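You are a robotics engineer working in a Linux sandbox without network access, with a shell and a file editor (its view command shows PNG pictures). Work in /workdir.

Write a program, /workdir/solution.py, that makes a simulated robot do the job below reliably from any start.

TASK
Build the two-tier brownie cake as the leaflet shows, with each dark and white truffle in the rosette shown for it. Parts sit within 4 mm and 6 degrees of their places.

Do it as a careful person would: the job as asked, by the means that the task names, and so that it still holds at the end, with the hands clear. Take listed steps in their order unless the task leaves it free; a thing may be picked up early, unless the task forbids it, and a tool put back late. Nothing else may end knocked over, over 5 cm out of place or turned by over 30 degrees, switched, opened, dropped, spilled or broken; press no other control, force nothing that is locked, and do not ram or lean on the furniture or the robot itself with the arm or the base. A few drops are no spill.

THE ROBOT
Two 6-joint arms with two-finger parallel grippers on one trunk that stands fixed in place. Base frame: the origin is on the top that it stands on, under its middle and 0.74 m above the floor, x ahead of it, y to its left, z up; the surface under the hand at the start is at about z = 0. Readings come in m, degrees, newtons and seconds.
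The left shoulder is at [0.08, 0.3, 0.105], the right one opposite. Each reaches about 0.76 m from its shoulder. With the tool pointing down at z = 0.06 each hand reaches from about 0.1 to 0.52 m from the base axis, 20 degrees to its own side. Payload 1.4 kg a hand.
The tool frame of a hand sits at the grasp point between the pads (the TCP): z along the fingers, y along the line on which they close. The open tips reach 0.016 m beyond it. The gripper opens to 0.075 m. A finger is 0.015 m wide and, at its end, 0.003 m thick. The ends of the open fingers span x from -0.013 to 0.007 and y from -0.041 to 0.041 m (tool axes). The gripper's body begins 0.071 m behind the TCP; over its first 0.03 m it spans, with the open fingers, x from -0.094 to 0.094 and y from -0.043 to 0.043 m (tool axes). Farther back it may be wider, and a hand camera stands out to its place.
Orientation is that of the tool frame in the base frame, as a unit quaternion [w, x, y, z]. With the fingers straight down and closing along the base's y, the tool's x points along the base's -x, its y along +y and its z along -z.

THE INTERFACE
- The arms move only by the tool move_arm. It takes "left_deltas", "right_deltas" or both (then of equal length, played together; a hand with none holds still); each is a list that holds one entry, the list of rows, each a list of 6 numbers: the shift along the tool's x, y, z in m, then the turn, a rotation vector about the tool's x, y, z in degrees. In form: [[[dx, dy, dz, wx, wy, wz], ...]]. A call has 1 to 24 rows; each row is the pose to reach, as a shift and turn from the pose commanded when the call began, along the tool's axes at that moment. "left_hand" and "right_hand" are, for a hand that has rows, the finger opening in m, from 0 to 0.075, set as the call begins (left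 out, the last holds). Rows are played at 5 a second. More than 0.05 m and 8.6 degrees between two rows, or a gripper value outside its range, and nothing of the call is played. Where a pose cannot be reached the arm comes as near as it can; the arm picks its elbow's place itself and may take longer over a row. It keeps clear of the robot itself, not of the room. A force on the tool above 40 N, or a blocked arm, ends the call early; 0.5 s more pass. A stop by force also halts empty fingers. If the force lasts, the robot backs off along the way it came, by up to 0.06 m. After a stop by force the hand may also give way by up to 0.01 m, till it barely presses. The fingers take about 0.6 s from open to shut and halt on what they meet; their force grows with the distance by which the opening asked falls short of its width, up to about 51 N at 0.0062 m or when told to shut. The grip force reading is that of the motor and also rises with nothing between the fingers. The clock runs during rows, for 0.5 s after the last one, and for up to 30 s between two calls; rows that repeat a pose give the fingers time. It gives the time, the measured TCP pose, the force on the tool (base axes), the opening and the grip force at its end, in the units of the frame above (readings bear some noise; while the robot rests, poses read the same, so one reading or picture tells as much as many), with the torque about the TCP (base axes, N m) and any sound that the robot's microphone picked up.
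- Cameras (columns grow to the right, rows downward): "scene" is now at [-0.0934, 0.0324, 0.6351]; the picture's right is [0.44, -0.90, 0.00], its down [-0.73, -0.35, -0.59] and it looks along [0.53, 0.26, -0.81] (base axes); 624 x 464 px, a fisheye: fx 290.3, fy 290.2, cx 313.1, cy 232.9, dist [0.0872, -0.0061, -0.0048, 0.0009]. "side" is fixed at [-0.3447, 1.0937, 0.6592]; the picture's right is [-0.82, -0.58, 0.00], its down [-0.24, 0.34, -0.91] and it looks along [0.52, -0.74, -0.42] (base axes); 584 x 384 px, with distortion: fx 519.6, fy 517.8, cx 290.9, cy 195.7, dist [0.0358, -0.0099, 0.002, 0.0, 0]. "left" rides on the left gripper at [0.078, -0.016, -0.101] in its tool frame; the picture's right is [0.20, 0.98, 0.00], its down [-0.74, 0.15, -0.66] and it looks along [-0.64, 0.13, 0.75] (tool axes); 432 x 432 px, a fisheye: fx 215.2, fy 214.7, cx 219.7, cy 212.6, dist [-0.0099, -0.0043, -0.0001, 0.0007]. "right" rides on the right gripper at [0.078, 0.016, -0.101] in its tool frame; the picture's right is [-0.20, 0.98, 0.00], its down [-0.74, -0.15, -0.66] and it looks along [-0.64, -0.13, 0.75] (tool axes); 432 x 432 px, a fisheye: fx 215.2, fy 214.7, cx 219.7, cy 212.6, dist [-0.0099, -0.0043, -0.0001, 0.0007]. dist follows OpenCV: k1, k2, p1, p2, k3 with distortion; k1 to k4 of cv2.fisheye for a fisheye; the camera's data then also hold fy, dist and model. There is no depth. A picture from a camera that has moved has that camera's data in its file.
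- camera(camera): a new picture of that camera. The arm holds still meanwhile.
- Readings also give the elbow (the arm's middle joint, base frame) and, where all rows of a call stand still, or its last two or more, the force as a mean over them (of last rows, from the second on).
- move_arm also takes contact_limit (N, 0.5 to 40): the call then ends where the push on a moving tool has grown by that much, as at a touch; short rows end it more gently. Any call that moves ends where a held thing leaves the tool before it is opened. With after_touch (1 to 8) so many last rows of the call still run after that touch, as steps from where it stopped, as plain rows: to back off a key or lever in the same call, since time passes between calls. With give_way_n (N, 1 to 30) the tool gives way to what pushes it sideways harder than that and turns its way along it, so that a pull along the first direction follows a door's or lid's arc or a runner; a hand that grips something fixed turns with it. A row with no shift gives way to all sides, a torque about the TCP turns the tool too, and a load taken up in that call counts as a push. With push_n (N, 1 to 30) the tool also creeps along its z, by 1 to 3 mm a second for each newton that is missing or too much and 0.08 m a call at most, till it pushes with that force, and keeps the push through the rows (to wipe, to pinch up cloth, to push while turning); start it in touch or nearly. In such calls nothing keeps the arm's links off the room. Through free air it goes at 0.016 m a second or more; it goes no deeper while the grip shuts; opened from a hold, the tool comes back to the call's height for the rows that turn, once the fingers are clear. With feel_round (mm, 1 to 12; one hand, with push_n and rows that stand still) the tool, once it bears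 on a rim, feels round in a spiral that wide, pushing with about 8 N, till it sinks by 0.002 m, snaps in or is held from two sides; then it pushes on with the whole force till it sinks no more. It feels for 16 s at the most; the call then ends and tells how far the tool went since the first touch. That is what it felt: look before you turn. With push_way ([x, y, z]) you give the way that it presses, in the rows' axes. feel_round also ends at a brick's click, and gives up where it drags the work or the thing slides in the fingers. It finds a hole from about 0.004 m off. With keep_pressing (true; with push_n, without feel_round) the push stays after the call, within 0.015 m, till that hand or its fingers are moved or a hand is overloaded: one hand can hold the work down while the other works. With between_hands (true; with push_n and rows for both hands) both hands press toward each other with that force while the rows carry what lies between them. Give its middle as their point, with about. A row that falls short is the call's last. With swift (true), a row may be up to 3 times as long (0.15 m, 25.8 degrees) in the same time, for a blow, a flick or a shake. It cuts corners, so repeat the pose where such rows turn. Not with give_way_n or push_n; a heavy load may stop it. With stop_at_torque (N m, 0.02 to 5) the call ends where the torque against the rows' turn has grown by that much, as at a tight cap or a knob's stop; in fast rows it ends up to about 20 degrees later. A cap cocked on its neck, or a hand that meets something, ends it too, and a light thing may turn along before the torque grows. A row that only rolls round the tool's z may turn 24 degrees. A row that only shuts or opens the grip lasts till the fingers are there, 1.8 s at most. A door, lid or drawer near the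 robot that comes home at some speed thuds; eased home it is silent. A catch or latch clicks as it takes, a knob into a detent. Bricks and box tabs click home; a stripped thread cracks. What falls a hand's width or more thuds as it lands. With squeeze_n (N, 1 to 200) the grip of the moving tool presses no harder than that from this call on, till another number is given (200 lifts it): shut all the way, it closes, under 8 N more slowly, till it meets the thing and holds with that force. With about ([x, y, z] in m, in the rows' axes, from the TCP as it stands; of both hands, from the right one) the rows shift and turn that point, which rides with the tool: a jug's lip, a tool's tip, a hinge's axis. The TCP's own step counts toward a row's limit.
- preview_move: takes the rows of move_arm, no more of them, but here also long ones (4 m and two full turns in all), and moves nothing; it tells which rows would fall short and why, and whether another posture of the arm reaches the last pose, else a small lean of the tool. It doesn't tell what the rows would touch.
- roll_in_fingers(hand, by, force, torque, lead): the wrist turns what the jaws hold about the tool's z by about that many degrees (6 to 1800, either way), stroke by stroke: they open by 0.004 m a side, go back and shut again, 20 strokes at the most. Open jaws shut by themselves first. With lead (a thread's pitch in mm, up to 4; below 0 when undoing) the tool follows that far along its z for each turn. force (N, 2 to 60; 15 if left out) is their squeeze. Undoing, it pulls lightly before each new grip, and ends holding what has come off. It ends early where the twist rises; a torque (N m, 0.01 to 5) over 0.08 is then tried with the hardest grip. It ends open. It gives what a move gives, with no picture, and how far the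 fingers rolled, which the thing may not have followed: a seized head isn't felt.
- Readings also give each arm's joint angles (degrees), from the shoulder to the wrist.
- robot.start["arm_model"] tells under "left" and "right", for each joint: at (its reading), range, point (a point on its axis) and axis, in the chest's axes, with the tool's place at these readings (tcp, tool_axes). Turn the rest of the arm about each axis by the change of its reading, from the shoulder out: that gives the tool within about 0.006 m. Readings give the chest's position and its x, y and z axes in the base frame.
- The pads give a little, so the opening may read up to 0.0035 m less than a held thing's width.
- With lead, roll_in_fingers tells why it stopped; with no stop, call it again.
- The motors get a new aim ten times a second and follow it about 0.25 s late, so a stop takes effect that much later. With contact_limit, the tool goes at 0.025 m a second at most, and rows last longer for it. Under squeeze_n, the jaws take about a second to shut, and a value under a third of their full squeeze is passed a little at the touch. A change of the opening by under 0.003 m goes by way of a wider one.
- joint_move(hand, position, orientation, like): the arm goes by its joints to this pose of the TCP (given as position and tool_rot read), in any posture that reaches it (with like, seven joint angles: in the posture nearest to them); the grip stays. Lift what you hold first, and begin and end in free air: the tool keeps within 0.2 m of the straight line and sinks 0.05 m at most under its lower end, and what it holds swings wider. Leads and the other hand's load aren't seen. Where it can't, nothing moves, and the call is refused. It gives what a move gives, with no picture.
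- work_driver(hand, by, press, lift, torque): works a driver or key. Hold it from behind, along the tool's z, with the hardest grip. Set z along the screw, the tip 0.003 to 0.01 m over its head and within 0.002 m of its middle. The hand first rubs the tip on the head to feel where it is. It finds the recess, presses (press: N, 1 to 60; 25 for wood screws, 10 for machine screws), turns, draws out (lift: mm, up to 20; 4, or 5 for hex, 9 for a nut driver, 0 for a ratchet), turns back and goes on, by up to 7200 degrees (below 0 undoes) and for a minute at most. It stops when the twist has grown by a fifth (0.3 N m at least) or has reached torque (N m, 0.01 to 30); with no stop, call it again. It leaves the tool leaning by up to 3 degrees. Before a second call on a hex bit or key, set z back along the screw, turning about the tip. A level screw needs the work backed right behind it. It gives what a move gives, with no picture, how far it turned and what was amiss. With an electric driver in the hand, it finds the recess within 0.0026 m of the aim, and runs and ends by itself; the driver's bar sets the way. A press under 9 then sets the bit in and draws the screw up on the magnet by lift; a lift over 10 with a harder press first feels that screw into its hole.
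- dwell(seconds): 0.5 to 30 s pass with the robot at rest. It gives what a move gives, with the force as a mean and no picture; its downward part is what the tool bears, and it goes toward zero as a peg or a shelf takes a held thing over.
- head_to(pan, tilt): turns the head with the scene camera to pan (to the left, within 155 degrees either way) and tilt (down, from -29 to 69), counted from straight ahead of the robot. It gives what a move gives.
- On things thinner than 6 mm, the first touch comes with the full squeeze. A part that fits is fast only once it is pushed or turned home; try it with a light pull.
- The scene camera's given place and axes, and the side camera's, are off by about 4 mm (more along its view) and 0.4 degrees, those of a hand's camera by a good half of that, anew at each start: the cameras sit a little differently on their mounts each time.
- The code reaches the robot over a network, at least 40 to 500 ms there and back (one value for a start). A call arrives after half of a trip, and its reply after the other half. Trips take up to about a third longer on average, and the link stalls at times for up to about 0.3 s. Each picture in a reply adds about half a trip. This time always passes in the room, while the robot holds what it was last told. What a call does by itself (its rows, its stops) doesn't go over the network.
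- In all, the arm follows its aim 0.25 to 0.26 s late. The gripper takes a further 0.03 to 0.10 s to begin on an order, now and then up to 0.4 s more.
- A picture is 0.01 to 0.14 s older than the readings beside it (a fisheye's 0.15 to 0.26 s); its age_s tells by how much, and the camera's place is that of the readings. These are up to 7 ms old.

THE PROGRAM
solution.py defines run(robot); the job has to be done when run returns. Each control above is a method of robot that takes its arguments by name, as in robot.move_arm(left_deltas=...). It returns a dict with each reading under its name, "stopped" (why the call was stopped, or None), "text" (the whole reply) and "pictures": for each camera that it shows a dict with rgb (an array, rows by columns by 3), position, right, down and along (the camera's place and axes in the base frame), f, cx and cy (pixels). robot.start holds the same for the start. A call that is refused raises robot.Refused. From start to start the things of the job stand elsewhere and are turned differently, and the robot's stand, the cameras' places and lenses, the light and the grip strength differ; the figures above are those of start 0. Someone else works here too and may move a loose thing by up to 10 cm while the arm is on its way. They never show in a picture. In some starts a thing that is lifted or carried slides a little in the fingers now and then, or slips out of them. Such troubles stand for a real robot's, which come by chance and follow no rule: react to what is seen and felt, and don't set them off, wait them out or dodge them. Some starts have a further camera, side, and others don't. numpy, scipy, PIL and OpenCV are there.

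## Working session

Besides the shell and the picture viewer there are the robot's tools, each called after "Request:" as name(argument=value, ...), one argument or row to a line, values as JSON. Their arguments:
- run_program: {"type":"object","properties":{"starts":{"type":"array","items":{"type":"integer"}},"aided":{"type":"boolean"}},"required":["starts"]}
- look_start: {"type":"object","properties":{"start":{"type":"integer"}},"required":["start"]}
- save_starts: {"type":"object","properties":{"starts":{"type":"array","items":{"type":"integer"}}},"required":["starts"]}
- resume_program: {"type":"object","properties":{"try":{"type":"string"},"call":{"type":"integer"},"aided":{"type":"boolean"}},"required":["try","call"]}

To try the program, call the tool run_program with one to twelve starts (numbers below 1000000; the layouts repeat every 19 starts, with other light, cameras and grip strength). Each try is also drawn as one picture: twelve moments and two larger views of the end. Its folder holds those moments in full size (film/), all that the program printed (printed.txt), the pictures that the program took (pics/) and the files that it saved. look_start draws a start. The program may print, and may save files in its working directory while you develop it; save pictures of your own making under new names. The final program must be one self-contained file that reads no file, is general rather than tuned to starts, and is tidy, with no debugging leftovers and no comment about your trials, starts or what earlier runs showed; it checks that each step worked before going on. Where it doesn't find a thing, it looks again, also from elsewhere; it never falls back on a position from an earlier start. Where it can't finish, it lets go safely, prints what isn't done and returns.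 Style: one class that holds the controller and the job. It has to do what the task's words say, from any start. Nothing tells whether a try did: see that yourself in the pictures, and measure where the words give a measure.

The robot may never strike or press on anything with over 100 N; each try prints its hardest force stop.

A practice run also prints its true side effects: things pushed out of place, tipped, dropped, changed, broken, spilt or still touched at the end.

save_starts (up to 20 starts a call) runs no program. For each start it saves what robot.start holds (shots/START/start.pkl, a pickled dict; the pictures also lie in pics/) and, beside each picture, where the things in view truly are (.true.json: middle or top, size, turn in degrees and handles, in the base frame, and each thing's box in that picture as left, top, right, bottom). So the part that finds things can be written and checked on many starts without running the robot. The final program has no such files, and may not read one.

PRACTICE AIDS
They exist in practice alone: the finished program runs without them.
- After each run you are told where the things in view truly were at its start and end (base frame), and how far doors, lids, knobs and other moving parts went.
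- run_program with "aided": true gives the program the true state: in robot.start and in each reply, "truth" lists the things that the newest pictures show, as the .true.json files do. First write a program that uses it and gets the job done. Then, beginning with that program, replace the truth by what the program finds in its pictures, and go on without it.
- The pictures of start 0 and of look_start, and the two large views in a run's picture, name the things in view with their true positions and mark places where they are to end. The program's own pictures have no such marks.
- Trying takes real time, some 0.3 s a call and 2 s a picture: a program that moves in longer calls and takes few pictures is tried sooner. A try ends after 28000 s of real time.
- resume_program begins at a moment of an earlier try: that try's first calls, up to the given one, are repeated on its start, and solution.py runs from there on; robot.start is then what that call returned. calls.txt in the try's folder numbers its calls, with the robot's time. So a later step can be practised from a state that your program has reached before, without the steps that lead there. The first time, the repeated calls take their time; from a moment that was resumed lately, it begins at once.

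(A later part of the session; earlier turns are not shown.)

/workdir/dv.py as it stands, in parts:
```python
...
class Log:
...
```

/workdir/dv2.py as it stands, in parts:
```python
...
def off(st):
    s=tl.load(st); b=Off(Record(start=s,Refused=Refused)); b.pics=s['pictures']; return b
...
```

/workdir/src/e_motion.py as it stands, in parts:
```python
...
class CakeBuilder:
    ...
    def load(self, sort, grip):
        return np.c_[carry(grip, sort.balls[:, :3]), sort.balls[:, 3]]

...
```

```bash
cd /workdir && cat src/c_vision.py; cat t48.py; cat dev_base.py
```

```text
# ------------------------------------------------------------------ pictures

def camera_pose(picture):
    axes = np.transpose([picture["right"], picture["down"], picture["along"]])
    return pose(picture["position"], Rotation.from_matrix(axes).as_rotvec())


def make_view(picture, T):
    """A picture with its camera's pose and lens, and the pixels that show nothing of use."""
    rgb = np.asarray(picture["rgb"])
    rows, columns = np.indices(rgb.shape[:2])
    rim = (rgb.max(2) < 6) & (np.hypot(columns - picture["cx"], rows - picture["cy"]) > 0.9 * picture["f"])
    blind = cv2.dilate(rim.astype(np.uint8), np.ones((13, 13)))
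    blind[:5] = blind[-5:] = blind[:, :5] = blind[:, -5:] = 1
    return Record(rgb=rgb, tone=cv2.GaussianBlur(rgb.astype(np.float32), (0, 0), 0.7), blind=blind, T=T,
                  focus=np.array([picture["f"], picture["fy"]]), centre=np.array([picture["cx"], picture["cy"]]),
                  bend=np.r_[picture["dist"][3::-1], 1], bodies=[])


def project(view, points):
    seen = (points - view.T[:3, 3]) @ view.T[:3, :3]
    off = np.hypot(seen[..., 0], seen[..., 1]) + 1e-12
    angle = np.arctan2(off, seen[..., 2])
    return view.centre + view.focus * seen[..., :2] * (angle * np.polyval(view.bend, angle ** 2) / off)[..., None]


def sight(view, pixels):
    """The directions in which these pixels look."""
    flat = (pixels - view.centre) / view.focus
    angle = off = np.linalg.norm(flat, axis=-1, keepdims=True) + 1e-12
    for _ in range(8):
        angle = off / np.polyval(view.bend, angle ** 2)
    return np.concatenate([flat * np.sin(angle) / off, np.cos(angle)], -1) @ view.T[:3, :3].T


def sample(image, pixels, outside=0):
    count = pixels.size // 2
    grid = np.resize(pixels.astype(np.float32), (count // 512 + 1, 512, 2))
    how = cv2.INTER_NEAREST if image.dtype == np.uint8 else cv2.INTER_CUBIC if count < 1e5 else cv2.INTER_LINEAR
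    values = cv2.remap(image, grid, None, how, borderValue=outside).reshape((-1,) + image.shape[2:])
    return values[:count].reshape(pixels.shape[:-1] + image.shape[2:])


def visible(view, points, bodies, margin=1.5 * MM):
    return (sample(view.blind, project(view, points), 1) == 0) & ~hidden(view.T[:3, 3], points, view.bodies + bodies, margin)


# ------------------------------------------------------------------ outlines and their match with a picture

SWELL = 0.4     # pixels by which blur may make an outline look larger or smaller


def convex_outline(corners, eye, step):
    """Points along the outline of a convex body as seen from the eye, step radians apart, with outward normals."""
    ahead = unit(corners.mean(0) - eye)
    across = unit(np.cross(ahead, np.eye(3)[np.abs(ahead).argmin()]))
    rays = corners - eye
    flat = rays @ np.c_[across, np.cross(ahead, across)] / (rays @ ahead).clip(1e-3)[:, None]
    order = cv2.convexHull((flat * 1e3).astype(np.float32), returnPoints=False).ravel()
    ring = corners[np.r_[order, order[0]]]
    run = np.r_[0, np.cumsum(np.linalg.norm(np.diff(unit(ring - eye), axis=0), axis=1))]
    count = int(np.clip(run[-1] / step, 12, 140))
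    at = (np.arange(count) + 0.5) * run[-1] / count
    points = np.stack([np.interp(at, run, column) for column in ring.T], 1)
    normals = unit(np.cross(np.diff(ring, axis=0)[np.searchsorted(run, at) - 1], points - eye))
    return points, normals * np.sign((normals * (points - corners.mean(0))).sum(1))[:, None]


def piping_outline(line, outward, half_width, half_height, eye):
    """One side of the outline of a level bead of oval section that runs along the line."""
    normals = unit(np.cross(np.cross(UP, outward), line - eye))
    normals *= np.sign((normals * outward).sum(1))[:, None]
    level, high = (normals * outward).sum(1) * half_width, normals[:, 2] * half_height
    size = np.hypot(level, high)[:, None] + 1e-12
    return line + (outward * (level * half_width)[:, None] + np.outer(high * half_height, UP)) / size, normals


def cake_outline(eye):
    pieces, ways = [], around(24, 7.5)
    for place, side in product(ROSETTES, (1, -1)):
        pieces.append(piping_outline(place + 56.9 * MM * UP + ways * 15.6 * MM, side * ways, 3.8 * MM, 4.4 * MM, eye) + (-1,))
    for place in HOLES:
        pieces.append(piping_outline(place + 53 * MM * UP + around(10) * 7.5 * MM, around(10), 1e-6, 1e-6, eye) + (1,))
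    for side in (-1, 1):
        line = SLOT + np.linspace([-12, side * 8.3, 58.3], [12, side * 8.3, 58.3], 6) * MM
        pieces.append(piping_outline(line, np.tile([0.0, side, 0], (6, 1)), 1e-6, 4.5 * MM, eye) + (-1,))
    points, normals = piping_outline(around(96, 2) * 99 * MM + 52 * MM * UP, around(96, 2), MM, MM, eye)
    far = normals[:, 2] > 0.05
    return pieces + [(points[far], normals[far], 1)]


def outline(view, sort, T, bodies, margin):
    """Where a thing of this kind at T shows its edges: points, pixels, normals in the picture, signs and weights.

    The few points across the end of a long thing get weight enough to count against the many along its sides.
    """
    eye = carry(inverse(T), view.T[None, :3, 3])[0]
    if sort is CAKE:
        pieces = cake_outline(eye)
    else:
        pieces = [convex_outline(corners, eye, 2.2 / view.focus[0]) + (sign,) for corners, sign in sort.outlines]
    points, normals = (np.vstack([piece[k] for piece in pieces]) for k in (0, 1))
    signs = np.concatenate([np.full(len(piece[0]), piece[2]) for piece in pieces])
    showing = ~hidden(eye, points, sort.bodies if sort is HOLDER or sort is PLATE else [], -1.2 * MM)
    points, normals = carry(T, points), normals @ T[:3, :3].T
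    pixels = project(view, points)
    along = unit(project(view, points + 1e-4 * np.cross(normals, unit(points - view.T[:3, 3]))) - pixels)
    across = along[:, ::-1] * [-1, 1]
    across *= np.sign(((project(view, points + 1e-4 * normals) - pixels) * across).sum(1))[:, None]
    keep = showing & visible(view, points, bodies, margin)
    weights = (2 + np.exp(6 * (across[keep] @ across[keep].T - 1)).sum(1)) ** -0.7
    return Record(points=points[keep], pixels=pixels[keep], across=across[keep], signs=signs[keep],
                  weights=weights / max(weights.sum(), 1e-9), share=keep.sum() / showing.sum())


def steepness(change, signs):
    """How strong a change of colour is as an edge of the given sign; tints count more than shades."""
    shade = change.mean(-1)
    tint = ((change - shade[..., None]) ** 2).mean(-1)
    return np.where(signs == 0, np.sqrt(shade ** 2 + 8 * tint), signs * change[..., :2].mean(-1))


def nearest_edges(view, line, reach):
    """For each outline point, how many pixels outward its best edge lies, and how strong that is."""
    steps = np.arange(-reach - 1, reach + 1.01, 0.5)
    probe = line.pixels[:, None] + steps[:, None] * line.across[:, None]
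    along = (line.across[:, ::-1] * [-1, 1])[:, None]
    profile = sum(sample(view.tone, probe + k * along) for k in (-1, 0, 1)) / 3
    grain = 2 * np.sqrt(profile.mean((1, 2)).clip(0) + 4)
    slope = steepness(profile[:, 2:] - profile[:, :-2], line.signs[:, None]) / grain[:, None]
    left, middle, right = slope[:, :-2], slope[:, 1:-1], slope[:, 2:]
    merit = np.sqrt(middle.clip(0)) * (middle >= left) * (middle >= right) * np.exp(-0.5 * (steps[2:-2] / reach) ** 2)
    best = np.arange(len(merit)), merit.argmax(1)
    bend = np.minimum(left[best] - 2 * middle[best] + right[best], -1e-9)
    found = merit[best] > 0
    return (steps[2:-2][best[1]] + 0.25 * (left[best] - right[best]) / bend) * found, middle[best] * found


def rough_match(view, sort, T, bodies, moves, margin):
    """Tries the outline at each of the moves and returns the pose where it lies best; far moves count a little less."""
    line = outline(view, sort, T, bodies, margin)
    if len(line.points) < 6:
        return T
    some = slice(None, None, 1 + len(line.points) // 200)
    probe = project(view, carry(moves, line.points[some]))
    far = np.mean((probe - line.pixels[some]) ** 2, (1, 2))
    soft = cv2.GaussianBlur(np.sqrt(view.tone), (0, 0), 1.6 if len(moves) > 3000 else 0.8)
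    slopes = [cv2.Sobel(soft, -1, *way) / 8 * (1 - view.blind[..., None]) for way in ((1, 0), (0, 1))]
    change = sum(sample(slopes[k], probe) * line.across[some, k, None] for k in (0, 1))
    merit = steepness(change, line.signs[some]).clip(-0.25, 0.4) @ line.weights[some]
    return moves[(merit * (1 - 0.25 * far / (far.max() + 1e-9))).argmax()] @ T


def level_moves(view, T, reach):
    """Shifts over the table, up to reach, about a pixel apart."""
    pixel = np.linalg.norm(T[:3, 3] - view.T[:3, 3]) / view.focus[0]
    ticks = np.linspace(-reach, reach, 2 * int(min(reach / pixel + 1, 16)) + 1)
    return pose(np.array(list(product(ticks, ticks, [0]))))


def camera_swings(view, T):
    """What it looks like when a camera is aimed up to 10 degrees otherwise than it is read."""
    ahead = unit(T[:3, 3] - view.T[:3, 3])
    across = unit(np.cross(ahead, view.T[:3, 1]))
    ticks = np.linspace(-10, 10, 35)
    turns = np.array(list(product(ticks, ticks, np.linspace(-7.5, 7.5, 7)))) @ [across, np.cross(ahead, across), ahead]
    return pose(view.T[:3, 3], turns * DEG) @ pose(-view.T[:3, 3])


def match(view, sort, guess, doubt, bodies, moves=None, pivot=None, margin=1.5 * MM):
    """Fits a thing's pose to its edges in the view, beginning at the best of the moves from the guess.

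    doubt holds the standard deviations of the guess in the axes of the pivot, by default at the thing's foot.
    The result has the pose T, what the edges tell about it (info), the share of the outline that was
    in view, and the share of that which found its edge (score).
    """
    pivot = pose(guess[:3, 3]) if pivot is None else pivot
    nudges = pivot @ pose(*np.split(1e-5 * np.eye(6), 2, axis=1)) @ inverse(pivot)
    prior = np.diag(1 / np.r_[doubt, SWELL] ** 2)
    T = guess if moves is None else rough_match(view, sort, guess, bodies, moves, margin)
    for width in (6, 4, 3, 2.5, 2.5) if sort is CAKE else (3, 3, 2, 2):
        line = outline(view, sort, T, bodies, margin)
        if len(line.points) < 6:
            return Record(T=guess, score=0.0, share=0.0)
        found, strength = nearest_edges(view, line, width)
        strong = ((strength - 0.08) / 0.3).clip(0, 1)
        effect = ((project(view, carry(nudges, line.points)) - line.pixels) * line.across).sum(-1).T / 1e-5
        rows = np.c_[effect, -line.signs if line.signs.all() else line.signs == 0]
        so_far = np.r_[gap(inverse(pivot) @ T @ inverse(guess) @ pivot, np.eye(4)), 0]
        step = np.zeros(7)
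        for _ in range(6):
            weight = strong / (1 + ((found - rows @ step) / (width / 4 + 0.1)) ** 2) ** 2 / 0.6 ** 2
            info = rows.T @ (rows * weight[:, None])
            step = np.linalg.solve(info + prior, rows.T @ (weight * found) - prior @ so_far)
        T = pivot @ pose(step[:3], step[3:6]) @ inverse(pivot) @ T
    return Record(T=T, info=info[:6, :6] - np.outer(info[:6, 6], info[6, :6]) / (info[6, 6] + prior[6, 6]), share=line.share,
                  score=line.weights @ ((np.abs(found - rows @ step) < 0.9) * strong.clip(0, 0.5) * 2))


# ------------------------------------------------------------------ colours, and finding things by them

def table_points(step, xs=(-0.06, 0.7), ys=(-0.75, 0.85)):
    return np.array(list(product(np.arange(*xs, step), np.arange(*ys, step), [0])))


def table_grey(view, bodies):
    """The colour of the table in this view, or None where too little of it shows."""
    points = table_points(0.02, (0.05, 0.56), (-0.5, 0.6))
    colours = sample(view.tone, project(view, points))[visible(view, points, bodies)]
    if len(colours) < 60:
        return None
    order = np.argsort(colours.sum(1))
    return np.median(colours[order[int(0.3 * len(order)):int(0.85 * len(order))]], 0)


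def hues(tone, grey):
    colour = tone / grey
    light = colour.mean(-1, keepdims=True)
    return np.concatenate([light, -np.diff(colour) / (light + 0.15)], -1).astype(np.float32)


def likeness(view, colour, points):
    """How much the view has this colour at each of the points, from 0 to 1."""
    low, high = np.transpose(colour)
    hue = sample(view.hue, project(view, points))
    outside = np.maximum(low - hue, hue - high).clip(0) / (0.012 + np.array([0.12, 0.1, 0.1]) * np.abs(low + high) / 2)
    return np.exp(-0.5 * (outside ** 2).sum(-1))


def colouring(view, sort, T, bodies):
    """How well those of the thing's patches that are in view have their colour; glare may spoil all but the best."""
    spots = [(carry(T, points), colour) for points, colour in sort.patches]
    shares = [likeness(view, colour, points)[visible(view, points, bodies)] for points, colour in spots]
    return max((share.mean() for share in shares if len(share)), default=0.0)


def sighting(view, sort, bodies):
    """The best fit of a thing of this kind that stands on the table and is none of the bodies, or None."""
    size = np.linalg.norm(sort.ring[:, :2], axis=1).max()
    large = sort is LEAFLET or sort is CAKE
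    step = 0.012 if sort is LEAFLET else 0.004 if size < 0.03 else 0.006
    places = table_points(step)
    points, colour = sort.patches[0]
    core = places[:, None] + (points[:6] if large else around(4) * size * 0.2 + points[0, 2] * UP)
    places = places[likeness(view, colour, core).mean(1) > 0.4]
    middles = places + points[0, 2] * UP
    behind = middles + unit(middles - view.T[:3, 3]) * (0 if large else 0.02)
    places = places[visible(view, behind, bodies, 2 * MM)]
    if not len(places):
        return None
    trials = upright(places[:, None], sort.yaws).reshape(-1, 4, 4)
    merit = (np.mean([likeness(view, shade, carry(trials, spots)).mean(1) for spots, shade in sort.patches], 0)
             - 0.7 * likeness(view, colour, carry(trials, sort.ring)).mean(1))
    merit *= likeness(view, GREY, carry(trials, sort.ring)).mean(1) > 0.35
    fits = []
    while merit.max() > (0.72 if size < 0.03 else 0.5) and len(fits) < 8:
        k = merit.argmax()
        doubt = spread([8, 8, 1], [0.3, 0.3, 5]) * (2 if sort is LEAFLET else 1)
        fits.append(match(view, sort, trials[k], doubt, bodies, level_moves(view, trials[k], step)))
        fits[-1].merit = merit[k]
        merit[np.linalg.norm(trials[:, :3, 3] - trials[k, :3, 3], axis=1) < 0.8 * size] = 0
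    if DEBUG: print(sort.name, [(fit.T[:2, 3].round(3), round(fit.merit, 2), round(fit.score, 2), round(fit.share, 2)) for fit in fits])  #DEV
    fits = [fit for fit in fits if fit.score > (0.4 if large else 0.5 if sort is WHITE else 0.62) and fit.share > 0.55]
    return max(fits, key=lambda fit: fit.score * fit.merit, default=None)
DEBUG = 0  #DEV

exec(open('t43.py').read().split('q=np.vstack')[0])
from scipy.optimize import least_squares
P=pickle.load(open('runs/022_start68/prev.pkl','rb'))
tags=('base','cam','pole','mate')
q=np.vstack([D[k][0] for k in tags]); ok=np.concatenate([D[k][1] for k in tags]); o4=np.concatenate([D[k][3] for k in tags])
oth=np.r_[np.zeros(1200,bool),['other arm' in p[5] for p in P if p[0] in('pole','mate')]]
use=o4&~oth; q,ok=q[use],ok[use]
T,ax,pts=linkage(R,q); T=T.copy(); T[:,:3,3]*=1e3; pts=pts*1e3
links=LINKS@pts
def box(p,c,h):
    d=np.abs(p-c)-h; return np.linalg.norm(d.clip(0),axis=-1)+d.max(-1).clip(None,0)
X0=dict(cx=80,cy=19,cz=-125,cr=40, rx=-17,ry=36,rz=-62,rr=40, tr=22, fx=-40,fy=50,fz=-40,fr=30, hx=-44,hr=60, wr=55, ar=50,
   sr=38, br=38, px0=21,px1=-118,pr=15, bx=55,bhx=40,bhy=100,bz=10, gx=-80,gy=50,gz=-62,gr=25)
N=list(X0)
def mod(x,split=False):
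    p=Record(**dict(zip(N,x)))
    c=lambda *a: carry(T,np.array(a,float))
    G=[(c([p.cx,p.cy,p.cz]),p.cr),(c([p.rx,-p.ry,p.rz],[p.rx,0,p.rz],[p.rx,p.ry,p.rz]),p.rr),(c([0,-40,10],[0,40,10]),p.tr),(c([p.fx,-p.fy,p.fz],[p.fx,p.fy,p.fz]),p.fr),
       (c([p.gx,-p.gy,p.gz],[p.gx,p.gy,p.gz]),p.gr),(c([p.hx,0,-110],[p.hx,0,-150],[p.hx,0,-190]),p.hr),(links[:,WRIST:PALM],p.wr),(links[:,9:WRIST],p.ar)]
    out=[]
    for i,(g,r) in enumerate(G):
        own=i<6; big=np.full(len(q),999.)
        out.append([seg(g,pts[:,1,None],pts[:,2,None]).min(1)-r-25 if own else big,
                    np.linalg.norm(g-pts[:,1,None],axis=-1).min(1)-r-p.sr if own else big,
                    np.minimum(*[seg(g,np.array([60,s*300,0.]),np.array([60,s*300,64.])).min(1) for s in(-1,1)])-r-p.br if own else big,
                    seg(g,np.array([p.px0,0,15.]),np.array([p.px1,0,343.])).min(1)-r-p.pr,
                    np.minimum(*[box(g,np.array([p.bx,s*300,0]),np.array([p.bhx,p.bhy,p.bz])).min(1) for s in(-1,1)])-r])
    d=np.array(out); return d if split else d.min((0,1))
if __name__=='__main__':
  x0=np.array([X0[n] for n in N],float); x=x0.copy()
  for soft in (8,5,3,2):
    def res(x):
        d=mod(x,True).reshape(-1,len(q)); m=-soft/2*np.log(np.exp(-(d-d.min(0))/(soft/2)).sum(0))+d.min(0)
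        return np.r_[np.sqrt(2*np.logaddexp(0,-np.where(ok,1,-1)*m/soft)+1e-9),(x-x0)/15]
    x=least_squares(res,x,loss='soft_l1',f_scale=2,diff_step=1e-3,max_nfev=40).x
    print(soft,((mod(x)>0)!=ok).sum(),' '.join('%s=%.0f'%a for a in zip(N,x)),flush=True)
  d=mod(x,True).reshape(40,-1); print(np.bincount(d.argmin(0)[~ok&(d.min(0)<0)],minlength=40).reshape(8,5))
  for k in np.flatnonzero(~ok&(d.min(0)>5)): print(q[k],'%.0f'%d[:,k].min(),divmod(int(d[:,k].argmin()),5),T[k,:3,3])
  print((ok&(d.min(0)<-5)).sum()); pickle.dump(x,open('O.pkl','wb'))


# ================================================================== DEV
import pickle, time, traceback
np.set_printoptions(linewidth=200, suppress=True, precision=1)
NAMES = {'glazed brownie cake': CAKE, 'cake pillar': PILLAR, 'tier plate': PLATE, 'brownie layer': BROWNIE, 'coffee sponge layer': COFFEE,
         'iced top layer': ICED, 'pink candle': CANDLE, 'chocolate plaque': PLAQUE, 'dark truffle': DARK, 'white truffle': WHITE}
LOG = []; SAID = []
_match = match
def match(view, sort, guess, doubt, bodies, moves=None, pivot=None, margin=1.5 * MM):
    r = _match(view, sort, guess, doubt, bodies, moves, pivot, margin)
    LOG.append(('match', dict(views=[(view.id, view.T.copy(), view.bodies)], kind=sort.name, guess=guess, doubt=doubt, bodies=[(b.planes.astype('f4'), b.middle, b.radius) for b in bodies if np.linalg.norm(b.middle - guess[:3, 3]) < .15 + b.radius],
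                              reach=moves is not None, pivot=pivot, margin=margin, T=r.T.copy(), score=r.score, share=r.share)))
    return r
class Dev(CakeBuilder):
    calls = 0; clock = 0; truth = []
    def call(self, control, **k):
        self.calls += 1; r = super().call(control, **k); self.clock = r.get('time_s', self.clock)
        if 'truth' in r: self.truth = r['truth']
        if r.get('stopped') or 'thud' in r['text'] or 'click' in r['text']: self.say('NOTE', r.get('stopped'), [l for l in r['text'].split('\n') if 'thud' in l or 'click' in l])
        LOG.append(('call', dict(n=self.calls, control=control, args=k, reply={a: b for a, b in r.items() if a not in ('pictures', 'text')},
                                 arms=[dict(q=a.q.copy(), aim=a.aim.copy(), tool=self.tool(a), errors=a.errors.copy(), grip=a.grip, held=a.held and a.held.kind.name) for a in self.arms])))
        return r
    def look(self, arm=None, **k):
        v = super().look(arm, **k); v.id = self.calls
        LOG.append(('view', dict(id=v.id, rgb=v.rgb, blind=np.packbits(v.blind), T=v.T.copy(), focus=v.focus, centre=v.centre, bend=v.bend, arm=arm and arm.name, source=v.source,
                                 tool=getattr(v, 'tool', None), width=arm and arm.width, truth=self.truth, mount=arm and arm.mount, grey=self.greys[arm.name if arm else 'scene'],
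                                 things=[(t.kind.name, t.T, None if t.base is None else t.base.kind.name, getattr(t, 'local', None), t.site is not None) for t in self.things])))
        return v
    def say(self, *a, level=1):
        SAID.append('%d[%d %.0fs] ' % (level, self.calls, self.clock) + ' '.join(map(str, a)))
    def tell(self, what, thing, T):
        f = getattr(self, 'last', None)
        if f: self.say(what, thing.kind.name, None if T is None or thing.T is None else gap(T, thing.T) * ([1e3] * 3 + [57] * 3), 's%.2f h%.2f chi %.0f%s' % (f.score, f.share, getattr(f, 'surprise', -1), ' MOVED' * getattr(f, 'moved', 0)), level=2 if T is not None else 1)
    def versus(self, sort, T):
        c = T[:3, 3] + T[:3, 2] * sort.height / 2; C = [t for t in self.truth if NAMES.get(t['name']) is sort]
        if not C: return ''
        t = min(C, key=lambda t: np.linalg.norm(c - t['centre'])); return 'TRUE %s tilt %s yaw %s' % (((t['centre'] - c) * 1e3).round(0), t['tilt'], t['yaw'])
def run(robot):
    b = Dev(robot); t = time.process_time()
    try: b.build()
    except Exception: b.say('CRASH', traceback.format_exc()[-1200:])
    b.say('cpu', round(time.process_time() - t)); pickle.dump(LOG, open('log.pkl', 'wb')); open('said.txt', 'w').write('\n'.join(SAID) + '\n')
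    print(SAID[-1], 'troubles', sum('TROUBLE' in s for s in SAID), 'crash' * any('CRASH' in s for s in SAID))
```

```bash
cd /workdir && cat t43.py; python -c "
import pickle
x=pickle.load(open('O.pkl','rb'))
N='cx cy cz cr rx ry rz rr tr fx fy fz fr hx hr wr ar sr br px0 px1 pr bx bhx bhy bz gx gy gz gr'.split()
print(dict(zip(N,x.round())))"; cat t6.py t31.py t40.py t41.py; cat ed.py sd
```

```text
from dv2 import *
import pickle
from scipy.optimize import minimize
np.set_printoptions(linewidth=220,suppress=True,precision=1)
D,mq=pickle.load(open('F.pkl','rb')); b=off(68%19); R=b.arms[1]; Lf=b.arms[0]
def seg(p,a,c):
    d=c-a; t=(((p-a)*d).sum(-1)/(d*d).sum(-1)).clip(0,1); return np.linalg.norm(p-a-t[...,None]*d,axis=-1)
q=np.vstack([D[k][0][D[k][3]] for k in('base','cam')]); ok=np.r_[tuple(D[k][1][D[k][3]] for k in('base','cam'))]
T,ax,pts=linkage(R,q); T=T.copy(); T[:,:3,3]*=1e3; pts=pts*1e3
def model(x,split=False):
    cam=carry(T,x[None,:3])[:,0]
    dc=seg(cam,pts[:,1],pts[:,2])-x[3]
    # palm as rail: capsule along y at (x4,z5), half length x6
    rail=carry(T,np.c_[np.full(9,x[4]),np.linspace(-1,1,9)*x[6],np.full(9,x[5])])
    dp=np.linalg.norm(rail-pts[:,1,None],axis=-1).min(1)-x[7]
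    rail2=carry(T,np.c_[np.linspace(x[8],x[9],9),np.zeros(9),np.full(9,x[10])])
    dq=np.linalg.norm(rail2-pts[:,1,None],axis=-1).min(1)-x[11]
    return np.array([dc,dp,dq]) if split else np.min([dc,dp,dq],0)
def loss(x): return np.logaddexp(0,-np.where(ok,1,-1)*model(x)/1.5).sum()
best=None
g=np.random.default_rng(0)
for i in range(6):
    r=minimize(loss,np.array([84,15,-108,60,-10,-82,40,85,-75,0,-100,85.])+g.normal(0,6,12)*(i>0),method='Powell')
    print(round(r.fun),r.x,((model(r.x)>0)!=ok).sum())
    if best is None or r.fun<best.fun: best=r
m=model(best.x,True); print(np.bincount(m.argmin(0)[~ok]))
bad=((m.min(0)>0)!=ok)
for k in np.flatnonzero(bad)[:40]: print(ok[k],q[k],m[:,k])
{'cx': np.float64(79.0), 'cy': np.float64(19.0), 'cz': np.float64(-114.0), 'cr': np.float64(33.0), 'rx': np.float64(-6.0), 'ry': np.float64(49.0), 'rz': np.float64(-64.0), 'rr': np.float64(31.0), 'tr': np.float64(14.0), 'fx': np.float64(-11.0), 'fy': np.float64(33.0), 'fz': np.float64(-19.0), 'fr': np.float64(38.0), 'hx': np.float64(-46.0), 'hr': np.float64(69.0), 'wr': np.float64(61.0), 'ar': np.float64(23.0), 'sr': np.float64(32.0), 'br': np.float64(29.0), 'px0': np.float64(33.0), 'px1': np.float64(-130.0), 'pr': np.float64(15.0), 'bx': np.float64(48.0), 'bhx': np.float64(34.0), 'bhy': np.float64(93.0), 'bz': np.float64(50.0), 'gx': np.float64(-77.0), 'gy': np.float64(50.0), 'gz': np.float64(-58.0), 'gr': np.float64(30.0)}
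from dv2 import *
import time,sys
for st in map(int,sys.argv[1:]) if sys.argv[1:] else range(19):
    b=filled(st); o=''; t0=time.time()
    for site in STEPS:
        seats=b.seats(site); C=[t for t in b.things if t.kind is site.kind and t.site is None]; K=[t for t in C if t.T is not None]
        p=easiest(b.plan(t,seats,site.entry) for t in K); t=p.thing if p else C[0]
        o+=' %s%d/%.0f'%(p.arm.name[0],p.pitch,p.cost) if p else ' NONE-'+site.kind.name[:5]+(str((t.T[:2,3]*1e3).round()) if t.T is not None else '?')
        if not p or p.cost>AWKWARD:
            r=easiest(b.relay(t,seats,site.entry) for t in K); o+='(relay %s)'%(r and '%s%d/%.0f'%(r.arm.name[0],r.pitch,r.cost)); t=r.thing if r else t
        b.put(t,seats[0],b.the(site.on)); t.site=site
    print(st,o,round(time.time()-t0),flush=True)
from dv2 import *
np.set_printoptions(linewidth=220,suppress=True,precision=1)
L=Log(18,68); b=restored(L,68,250); t=[t for t in b.things if t.kind is WHITE and t.site is None][0]; print(t.T[:3,3]*1e3)
poses,pitches=b.grasps(t); arm=b.arms[1]
stack=np.stack([lifted(poses,h) for h in (2*MM,.022,.045)],1); q,good=solve(arm,stack); ok=np.abs(gap(stack,true_tool(arm,q))).max((1,2))<1e-3
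print(ok.sum(),good.all(1).sum())
lw=leeway(arm,q).min(1)
rm=np.array([b.room(arm,q[k],gape(WHITE),but=[t],later=True) for k in range(len(q))])
for k in sorted(np.flatnonzero(ok&(lw>-8)),key=lambda k:-rm[k].min())[:14]: print(heading(poses[k,:3,1]).round()-90,pitches[k],q[k,0],q[k,2],'lw %.1f'%(lw[k]),rm[k]*1e3)
site=[s for s in STEPS if s.kind is WHITE][-1]
p=b.plan(t,b.seats(site),site.entry); print(p and (p.arm.name,p.pitch,p.cost))
p=b.relay(t,b.seats(site),site.entry); print(p and (p.arm.name,p.pitch,p.cost))
from dv2 import *
import time
np.set_printoptions(linewidth=220,suppress=True,precision=1)
for st in (2,7,13):
  b=filled(st); print(st,b.cake.T[:3,3]*1e3)
  for arm in b.arms:
    arm.calibrated=False
    def go(arm,q,o):
        T=true_tool(arm,q); c=carry(T,PALM_BALLS[None,-2,:3])[0]; t=b.cake.T[:3,3]+CAKE_TOP*UP; l=carry(inverse(T),t[None])[0]
        print('  ',arm.name,q,'elev %.0f dist %.0f'%(np.arcsin(unit(c-t)[2])/DEG,np.linalg.norm(c-t)*1e3),l*1e3,'%.1fs'%(time.time()-t0))
    b.go=go
    for w in [(0, 20, 0.12), (-60, 10, 0.11), (60, 10, 0.11), (45, 40, 0.12), (0, 0, 0.09), (-45, 40, 0.12), (0, 40, 0.2)]:
        t0=time.time(); b.face(arm,b.cake.T[:3,3]+CAKE_TOP*UP,*w)
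from dv2 import *
import glob
np.set_printoptions(linewidth=220,suppress=True,precision=1)
for st in (97,101,103,107,108,109):
    L=Log(21,st); b=off(st%19)
    for c in L.calls:
        k=[k for k in c['reply'] if 'out of reach' in k]
        if k:
            i=int('right' in k[0]); arm=b.arms[i]; x=c['arms'][i]; q=x['aim']; m=np.array(c['reply'][arm.name+'_joint angles'])[JOINTS]
            balls=arm_balls(arm,q,0.046); trunk=np.concatenate([balls[...,:ELBOW,:3],balls[...,:1,:3]*[0,0,.5]+arm.points[0]*[1,1,0]],-2); palm=balls[...,PALM:PALM+len(PALM_BALLS),None,:]
            f=(np.linalg.norm(palm[...,:3]-trunk[...,None,:,:],axis=-1)-palm[...,3])*1e3
            print(st,c['n'],arm.name,q,m,'tool',read_tool(arm,q)[:3,3]*1e3,'body %.0f cam %.0f'%(f[:22].min(),f[22:].min()),np.unravel_index(f[:22].argmin(),(22,8)),'pole %.0f'%(clearance(balls,[POLE],.2)*1e3),x['held'],c['reply'][k[0]][-35:])
def sub(f,a,b,n=1):
    f='/workdir/src/'+[x for x in __import__('os').listdir('/workdir/src') if x.startswith(f+'_')][0]
    s=open(f).read(); assert a in s,(f,a); open(f,'w').write(s.replace(a,b,n))
def cut(f,a,z,b):
    f='/workdir/src/'+[x for x in __import__('os').listdir('/workdir/src') if x.startswith(f+'_')][0]
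    s=open(f).read(); i=s.index(a); j=s.index(z,i+1) if z else len(s); open(f,'w').write(s[:i]+b+s[j:])
#!/bin/bash
# sd run start maxlevel [from to]
f=$(ls -d /workdir/runs/$(printf %03d $1)_start$2)/said.txt
awk -v L=${3:-1} -v A=${4:-0} -v B=${5:-99999} '{ if (match($0,/^[0-9]\[[0-9]+/)) {l=substr($0,1,1); n=substr($0,3,RLENGTH-2)+0; s=substr($0,2)} else s=$0; if (l<=L && n>=A && n<=B) print s}' $f | sed -E 's/ +/ /g; s/\[ /[/g; s/ \]/]/g; s/\. / /g; s/\.\]/]/g; s/ [0-9]+s\]/]/' | cut -c1-${W:-170}
```

```bash
cd /workdir && cat dv2.py; cat > t49.py <<'E'
from dv2 import *
np.set_printoptions(linewidth=220,suppress=True,precision=1)
for st in (97,101,103,107,108,109):
    L=Log(21,st)
    n=0
    for c in L.calls:
        k=[k for k in c['reply'] if 'out of reach' in k]
        if k and n<3:
            n+=1; i=int('right' in k[0]); print(st,c['n'],len(c['args'][('left','right')[i]+'_deltas'][0]),k,c['reply'][k[0]],c['reply']['stopped'])
b=off(0); print(b.arms[0].points*1e3)
E
python t49.py
```

```text
from dv import *
class Refused(Exception): pass
class Off(CakeBuilder):
    level=1
    def say(s,*a,level=1):
        if level<=s.level: print(*a)
    def call(s,control,**k): return dict(pictures=s.pics)
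def off(st):
    s=tl.load(st); b=Off(Record(start=s,Refused=Refused)); b.pics=s['pictures']; return b
def truths(st):
    TT={}
    for c in('scene','side','left','right'):
        try: TT.update({(t['name'],tuple(t['centre'])):t for t in tl.truth(st,c)})
        except Exception: pass
    return list(TT.values())
def draw(b,v,k=1.5):
    im=cv2.resize(v.rgb,None,fx=k,fy=k,interpolation=cv2.INTER_CUBIC); m=cv2.resize(v.blind,im.shape[1::-1],interpolation=0)>0; im[m]=im[m]*[.8,.8,1]
    for t in b.things:
        if t.T is not None:
            for p in outline(v,t.kind,t.T,b.bodies(t),1.5*MM).pixels: cv2.circle(im,tuple(((p*k+(k-1)/2)*16).astype(int).tolist()),10,(0,255,0),-1,cv2.LINE_AA,4)
    return im
def report(b,TT):
    o=''
    for t in b.things:
        if t.T is None: o+=' -'+t.kind.name[:5]*(t.base is None); continue
        C=[x for x in TT if NAMES.get(x['name']) is t.kind]
        if C:
            x=min(C,key=lambda x:np.linalg.norm(x['centre'][:2]-t.T[:2,3])); e=np.linalg.norm(x['centre'][:2]-t.T[:2,3])*1e3; y=wrapped(x['yaw']-heading(t.T[:3,0]))*(t.kind in(CAKE,PLAQUE))
            o+=' %d'%e if e<22 and abs(y)<5 else ' BAD-%s(%d,%d)'%(t.kind.name[:5],e,y)
    return o
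def logged(b,L,i):
    d=L.views[i]; c=L.calls[i-1]
    for a,x in zip(b.arms,c['arms']): a.q=x['q']; a.errors=x['errors']; a.width=[k['reply'][a.name+'_grip_width'] for k in L.calls[:i] if a.name+'_grip_width' in k['reply']][-1]
    G=d['T'] if d['arm'] else d['source']; name=d['arm'] or 'scene'
    b.pics={name:dict(rgb=d['rgb'],f=d['focus'][0],fy=d['focus'][1],cx=d['centre'][0],cy=d['centre'][1],dist=list(d['bend'][3::-1]),position=G[:3,3],right=G[:3,0],down=G[:3,1],along=G[:3,2])}
    if not d['arm']: return b.look()
    a=b.arms[d['arm']=='right']; a.mount=d['mount']; keep=b.locate; b.locate=lambda *x:None; a.q=d['source']; v=b.look(a); b.locate=keep; return v
def filled(st):
    b=off(st); TT=truths(st%19)+truths(st%19+19); C=np.array([t['centre'] for t in TT if t['name']=='pink candle'][0])*[1,1,0]
    b.the(HOLDER).T=pose(C); b.the(RACK).T=pose(C+[.075,.61,0]); b.the(LEAFLET).T=upright(C+[.165,.345,0],0)
    for s in (st%19,st%19+19):
        o=off(s); o.review(o.look())
        if o.the(LEAFLET).T is not None: b.the(LEAFLET).T=o.the(LEAFLET).T
    for t in TT:
        k=NAMES.get(t['name']); T=upright(np.array(t['centre'])*[1,1,0],t['yaw'])
        if k and not any(x.kind is k and x.T is not None and np.linalg.norm(x.T[:3,3]-T[:3,3])<.01 for x in b.things):
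            f=[x for x in b.things if x.kind is k and x.T is None and x.base is None]
            if f: f[0].T=T
    b.settle()
    for a in b.arms: a.calibrated=True; a.q=PARKED.copy()
    return b
def restored(L,st,i):
    "builder with the state of the log at call i"
    b=off(st%19); c=L.calls[i-1]; d=L.views[max(j for j in L.views if j<=i)]
    for t,x in zip(b.things,d['things']): t.T=x[1]; t.base=None; t.site=STEPS[0] if x[4] else None
    for a,x in zip(b.arms,c['arms']):
        a.q=x['q']; a.errors=x['errors']; a.calibrated=True; a.width=[k['reply'][a.name+'_grip_width'] for k in L.calls[:i] if a.name+'_grip_width' in k['reply']][-1]
        if x['held']: a.held=b.the(KINDS[x['held']]); a.held.T=None; a.grip=a.taken=x['grip']
    return b
97 162 6 ['left hand out of reach, approached as far as the arm can'] row 2 (row 2: the arm would meet the robot's body; short by 0.003 m and 1.0 degrees) None
97 178 6 ['left hand out of reach, approached as far as the arm can'] row 3 (row 3: the arm would meet the robot's body; short by 0.003 m and 0.0 degrees) None
97 196 6 ['left hand out of reach, approached as far as the arm can'] row 3 (row 3: the arm would meet the robot's body; short by 0.004 m and 1.0 degrees) None
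101 270 4 ['right hand out of reach, approached as far as the arm can'] row 1 (row 1: the arm would meet the robot's body; short by 0.013 m and 1.0 degrees) None
103 258 5 ['left hand out of reach, approached as far as the arm can'] row 1 (row 1: the arm would meet the robot's body; short by 0.016 m and 1.0 degrees) None
103 268 8 ['left hand out of reach, approached as far as the arm can'] row 4 (row 4: the arm would meet the robot's body; short by 0.004 m and 0.0 degrees) None
103 293 4 ['left hand out of reach, approached as far as the arm can'] row 1 (row 1: the arm would meet the robot's body; short by 0.005 m and 3.0 degrees) None
107 279 6 ['right hand out of reach, approached as far as the arm can'] row 2 (row 2: the arm would meet the robot's body; short by 0.004 m and 0.0 degrees) None
108 409 6 ['left hand out of reach, approached as far as the arm can'] row 3 (row 3: the arm would meet the robot's body; short by 0.005 m and 0.0 degrees) None
109 243 9 ['left hand out of reach, approached as far as the arm can'] row 3 (row 3: the arm would meet the robot's body; short by 0.004 m and 1.0 degrees) None
109 261 6 ['left hand out of reach, approached as far as the arm can'] row 4 (row 4: the arm would meet the robot's body; short by 0.003 m and 2.0 degrees) None
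109 270 6 ['left hand out of reach, approached as far as the arm can'] row 3 (row 3: the arm would meet the robot's body; short by 0.005 m and 2.0 degrees) None
[[ 59.9 300.1  64.1]
 [ 79.9 299.9 105. ]
 [191.8 299.  344.1]
 [443.8 297.  354.2]
 [482.5 296.7 279.8]
 [442.7 296.6 244.9]]
```

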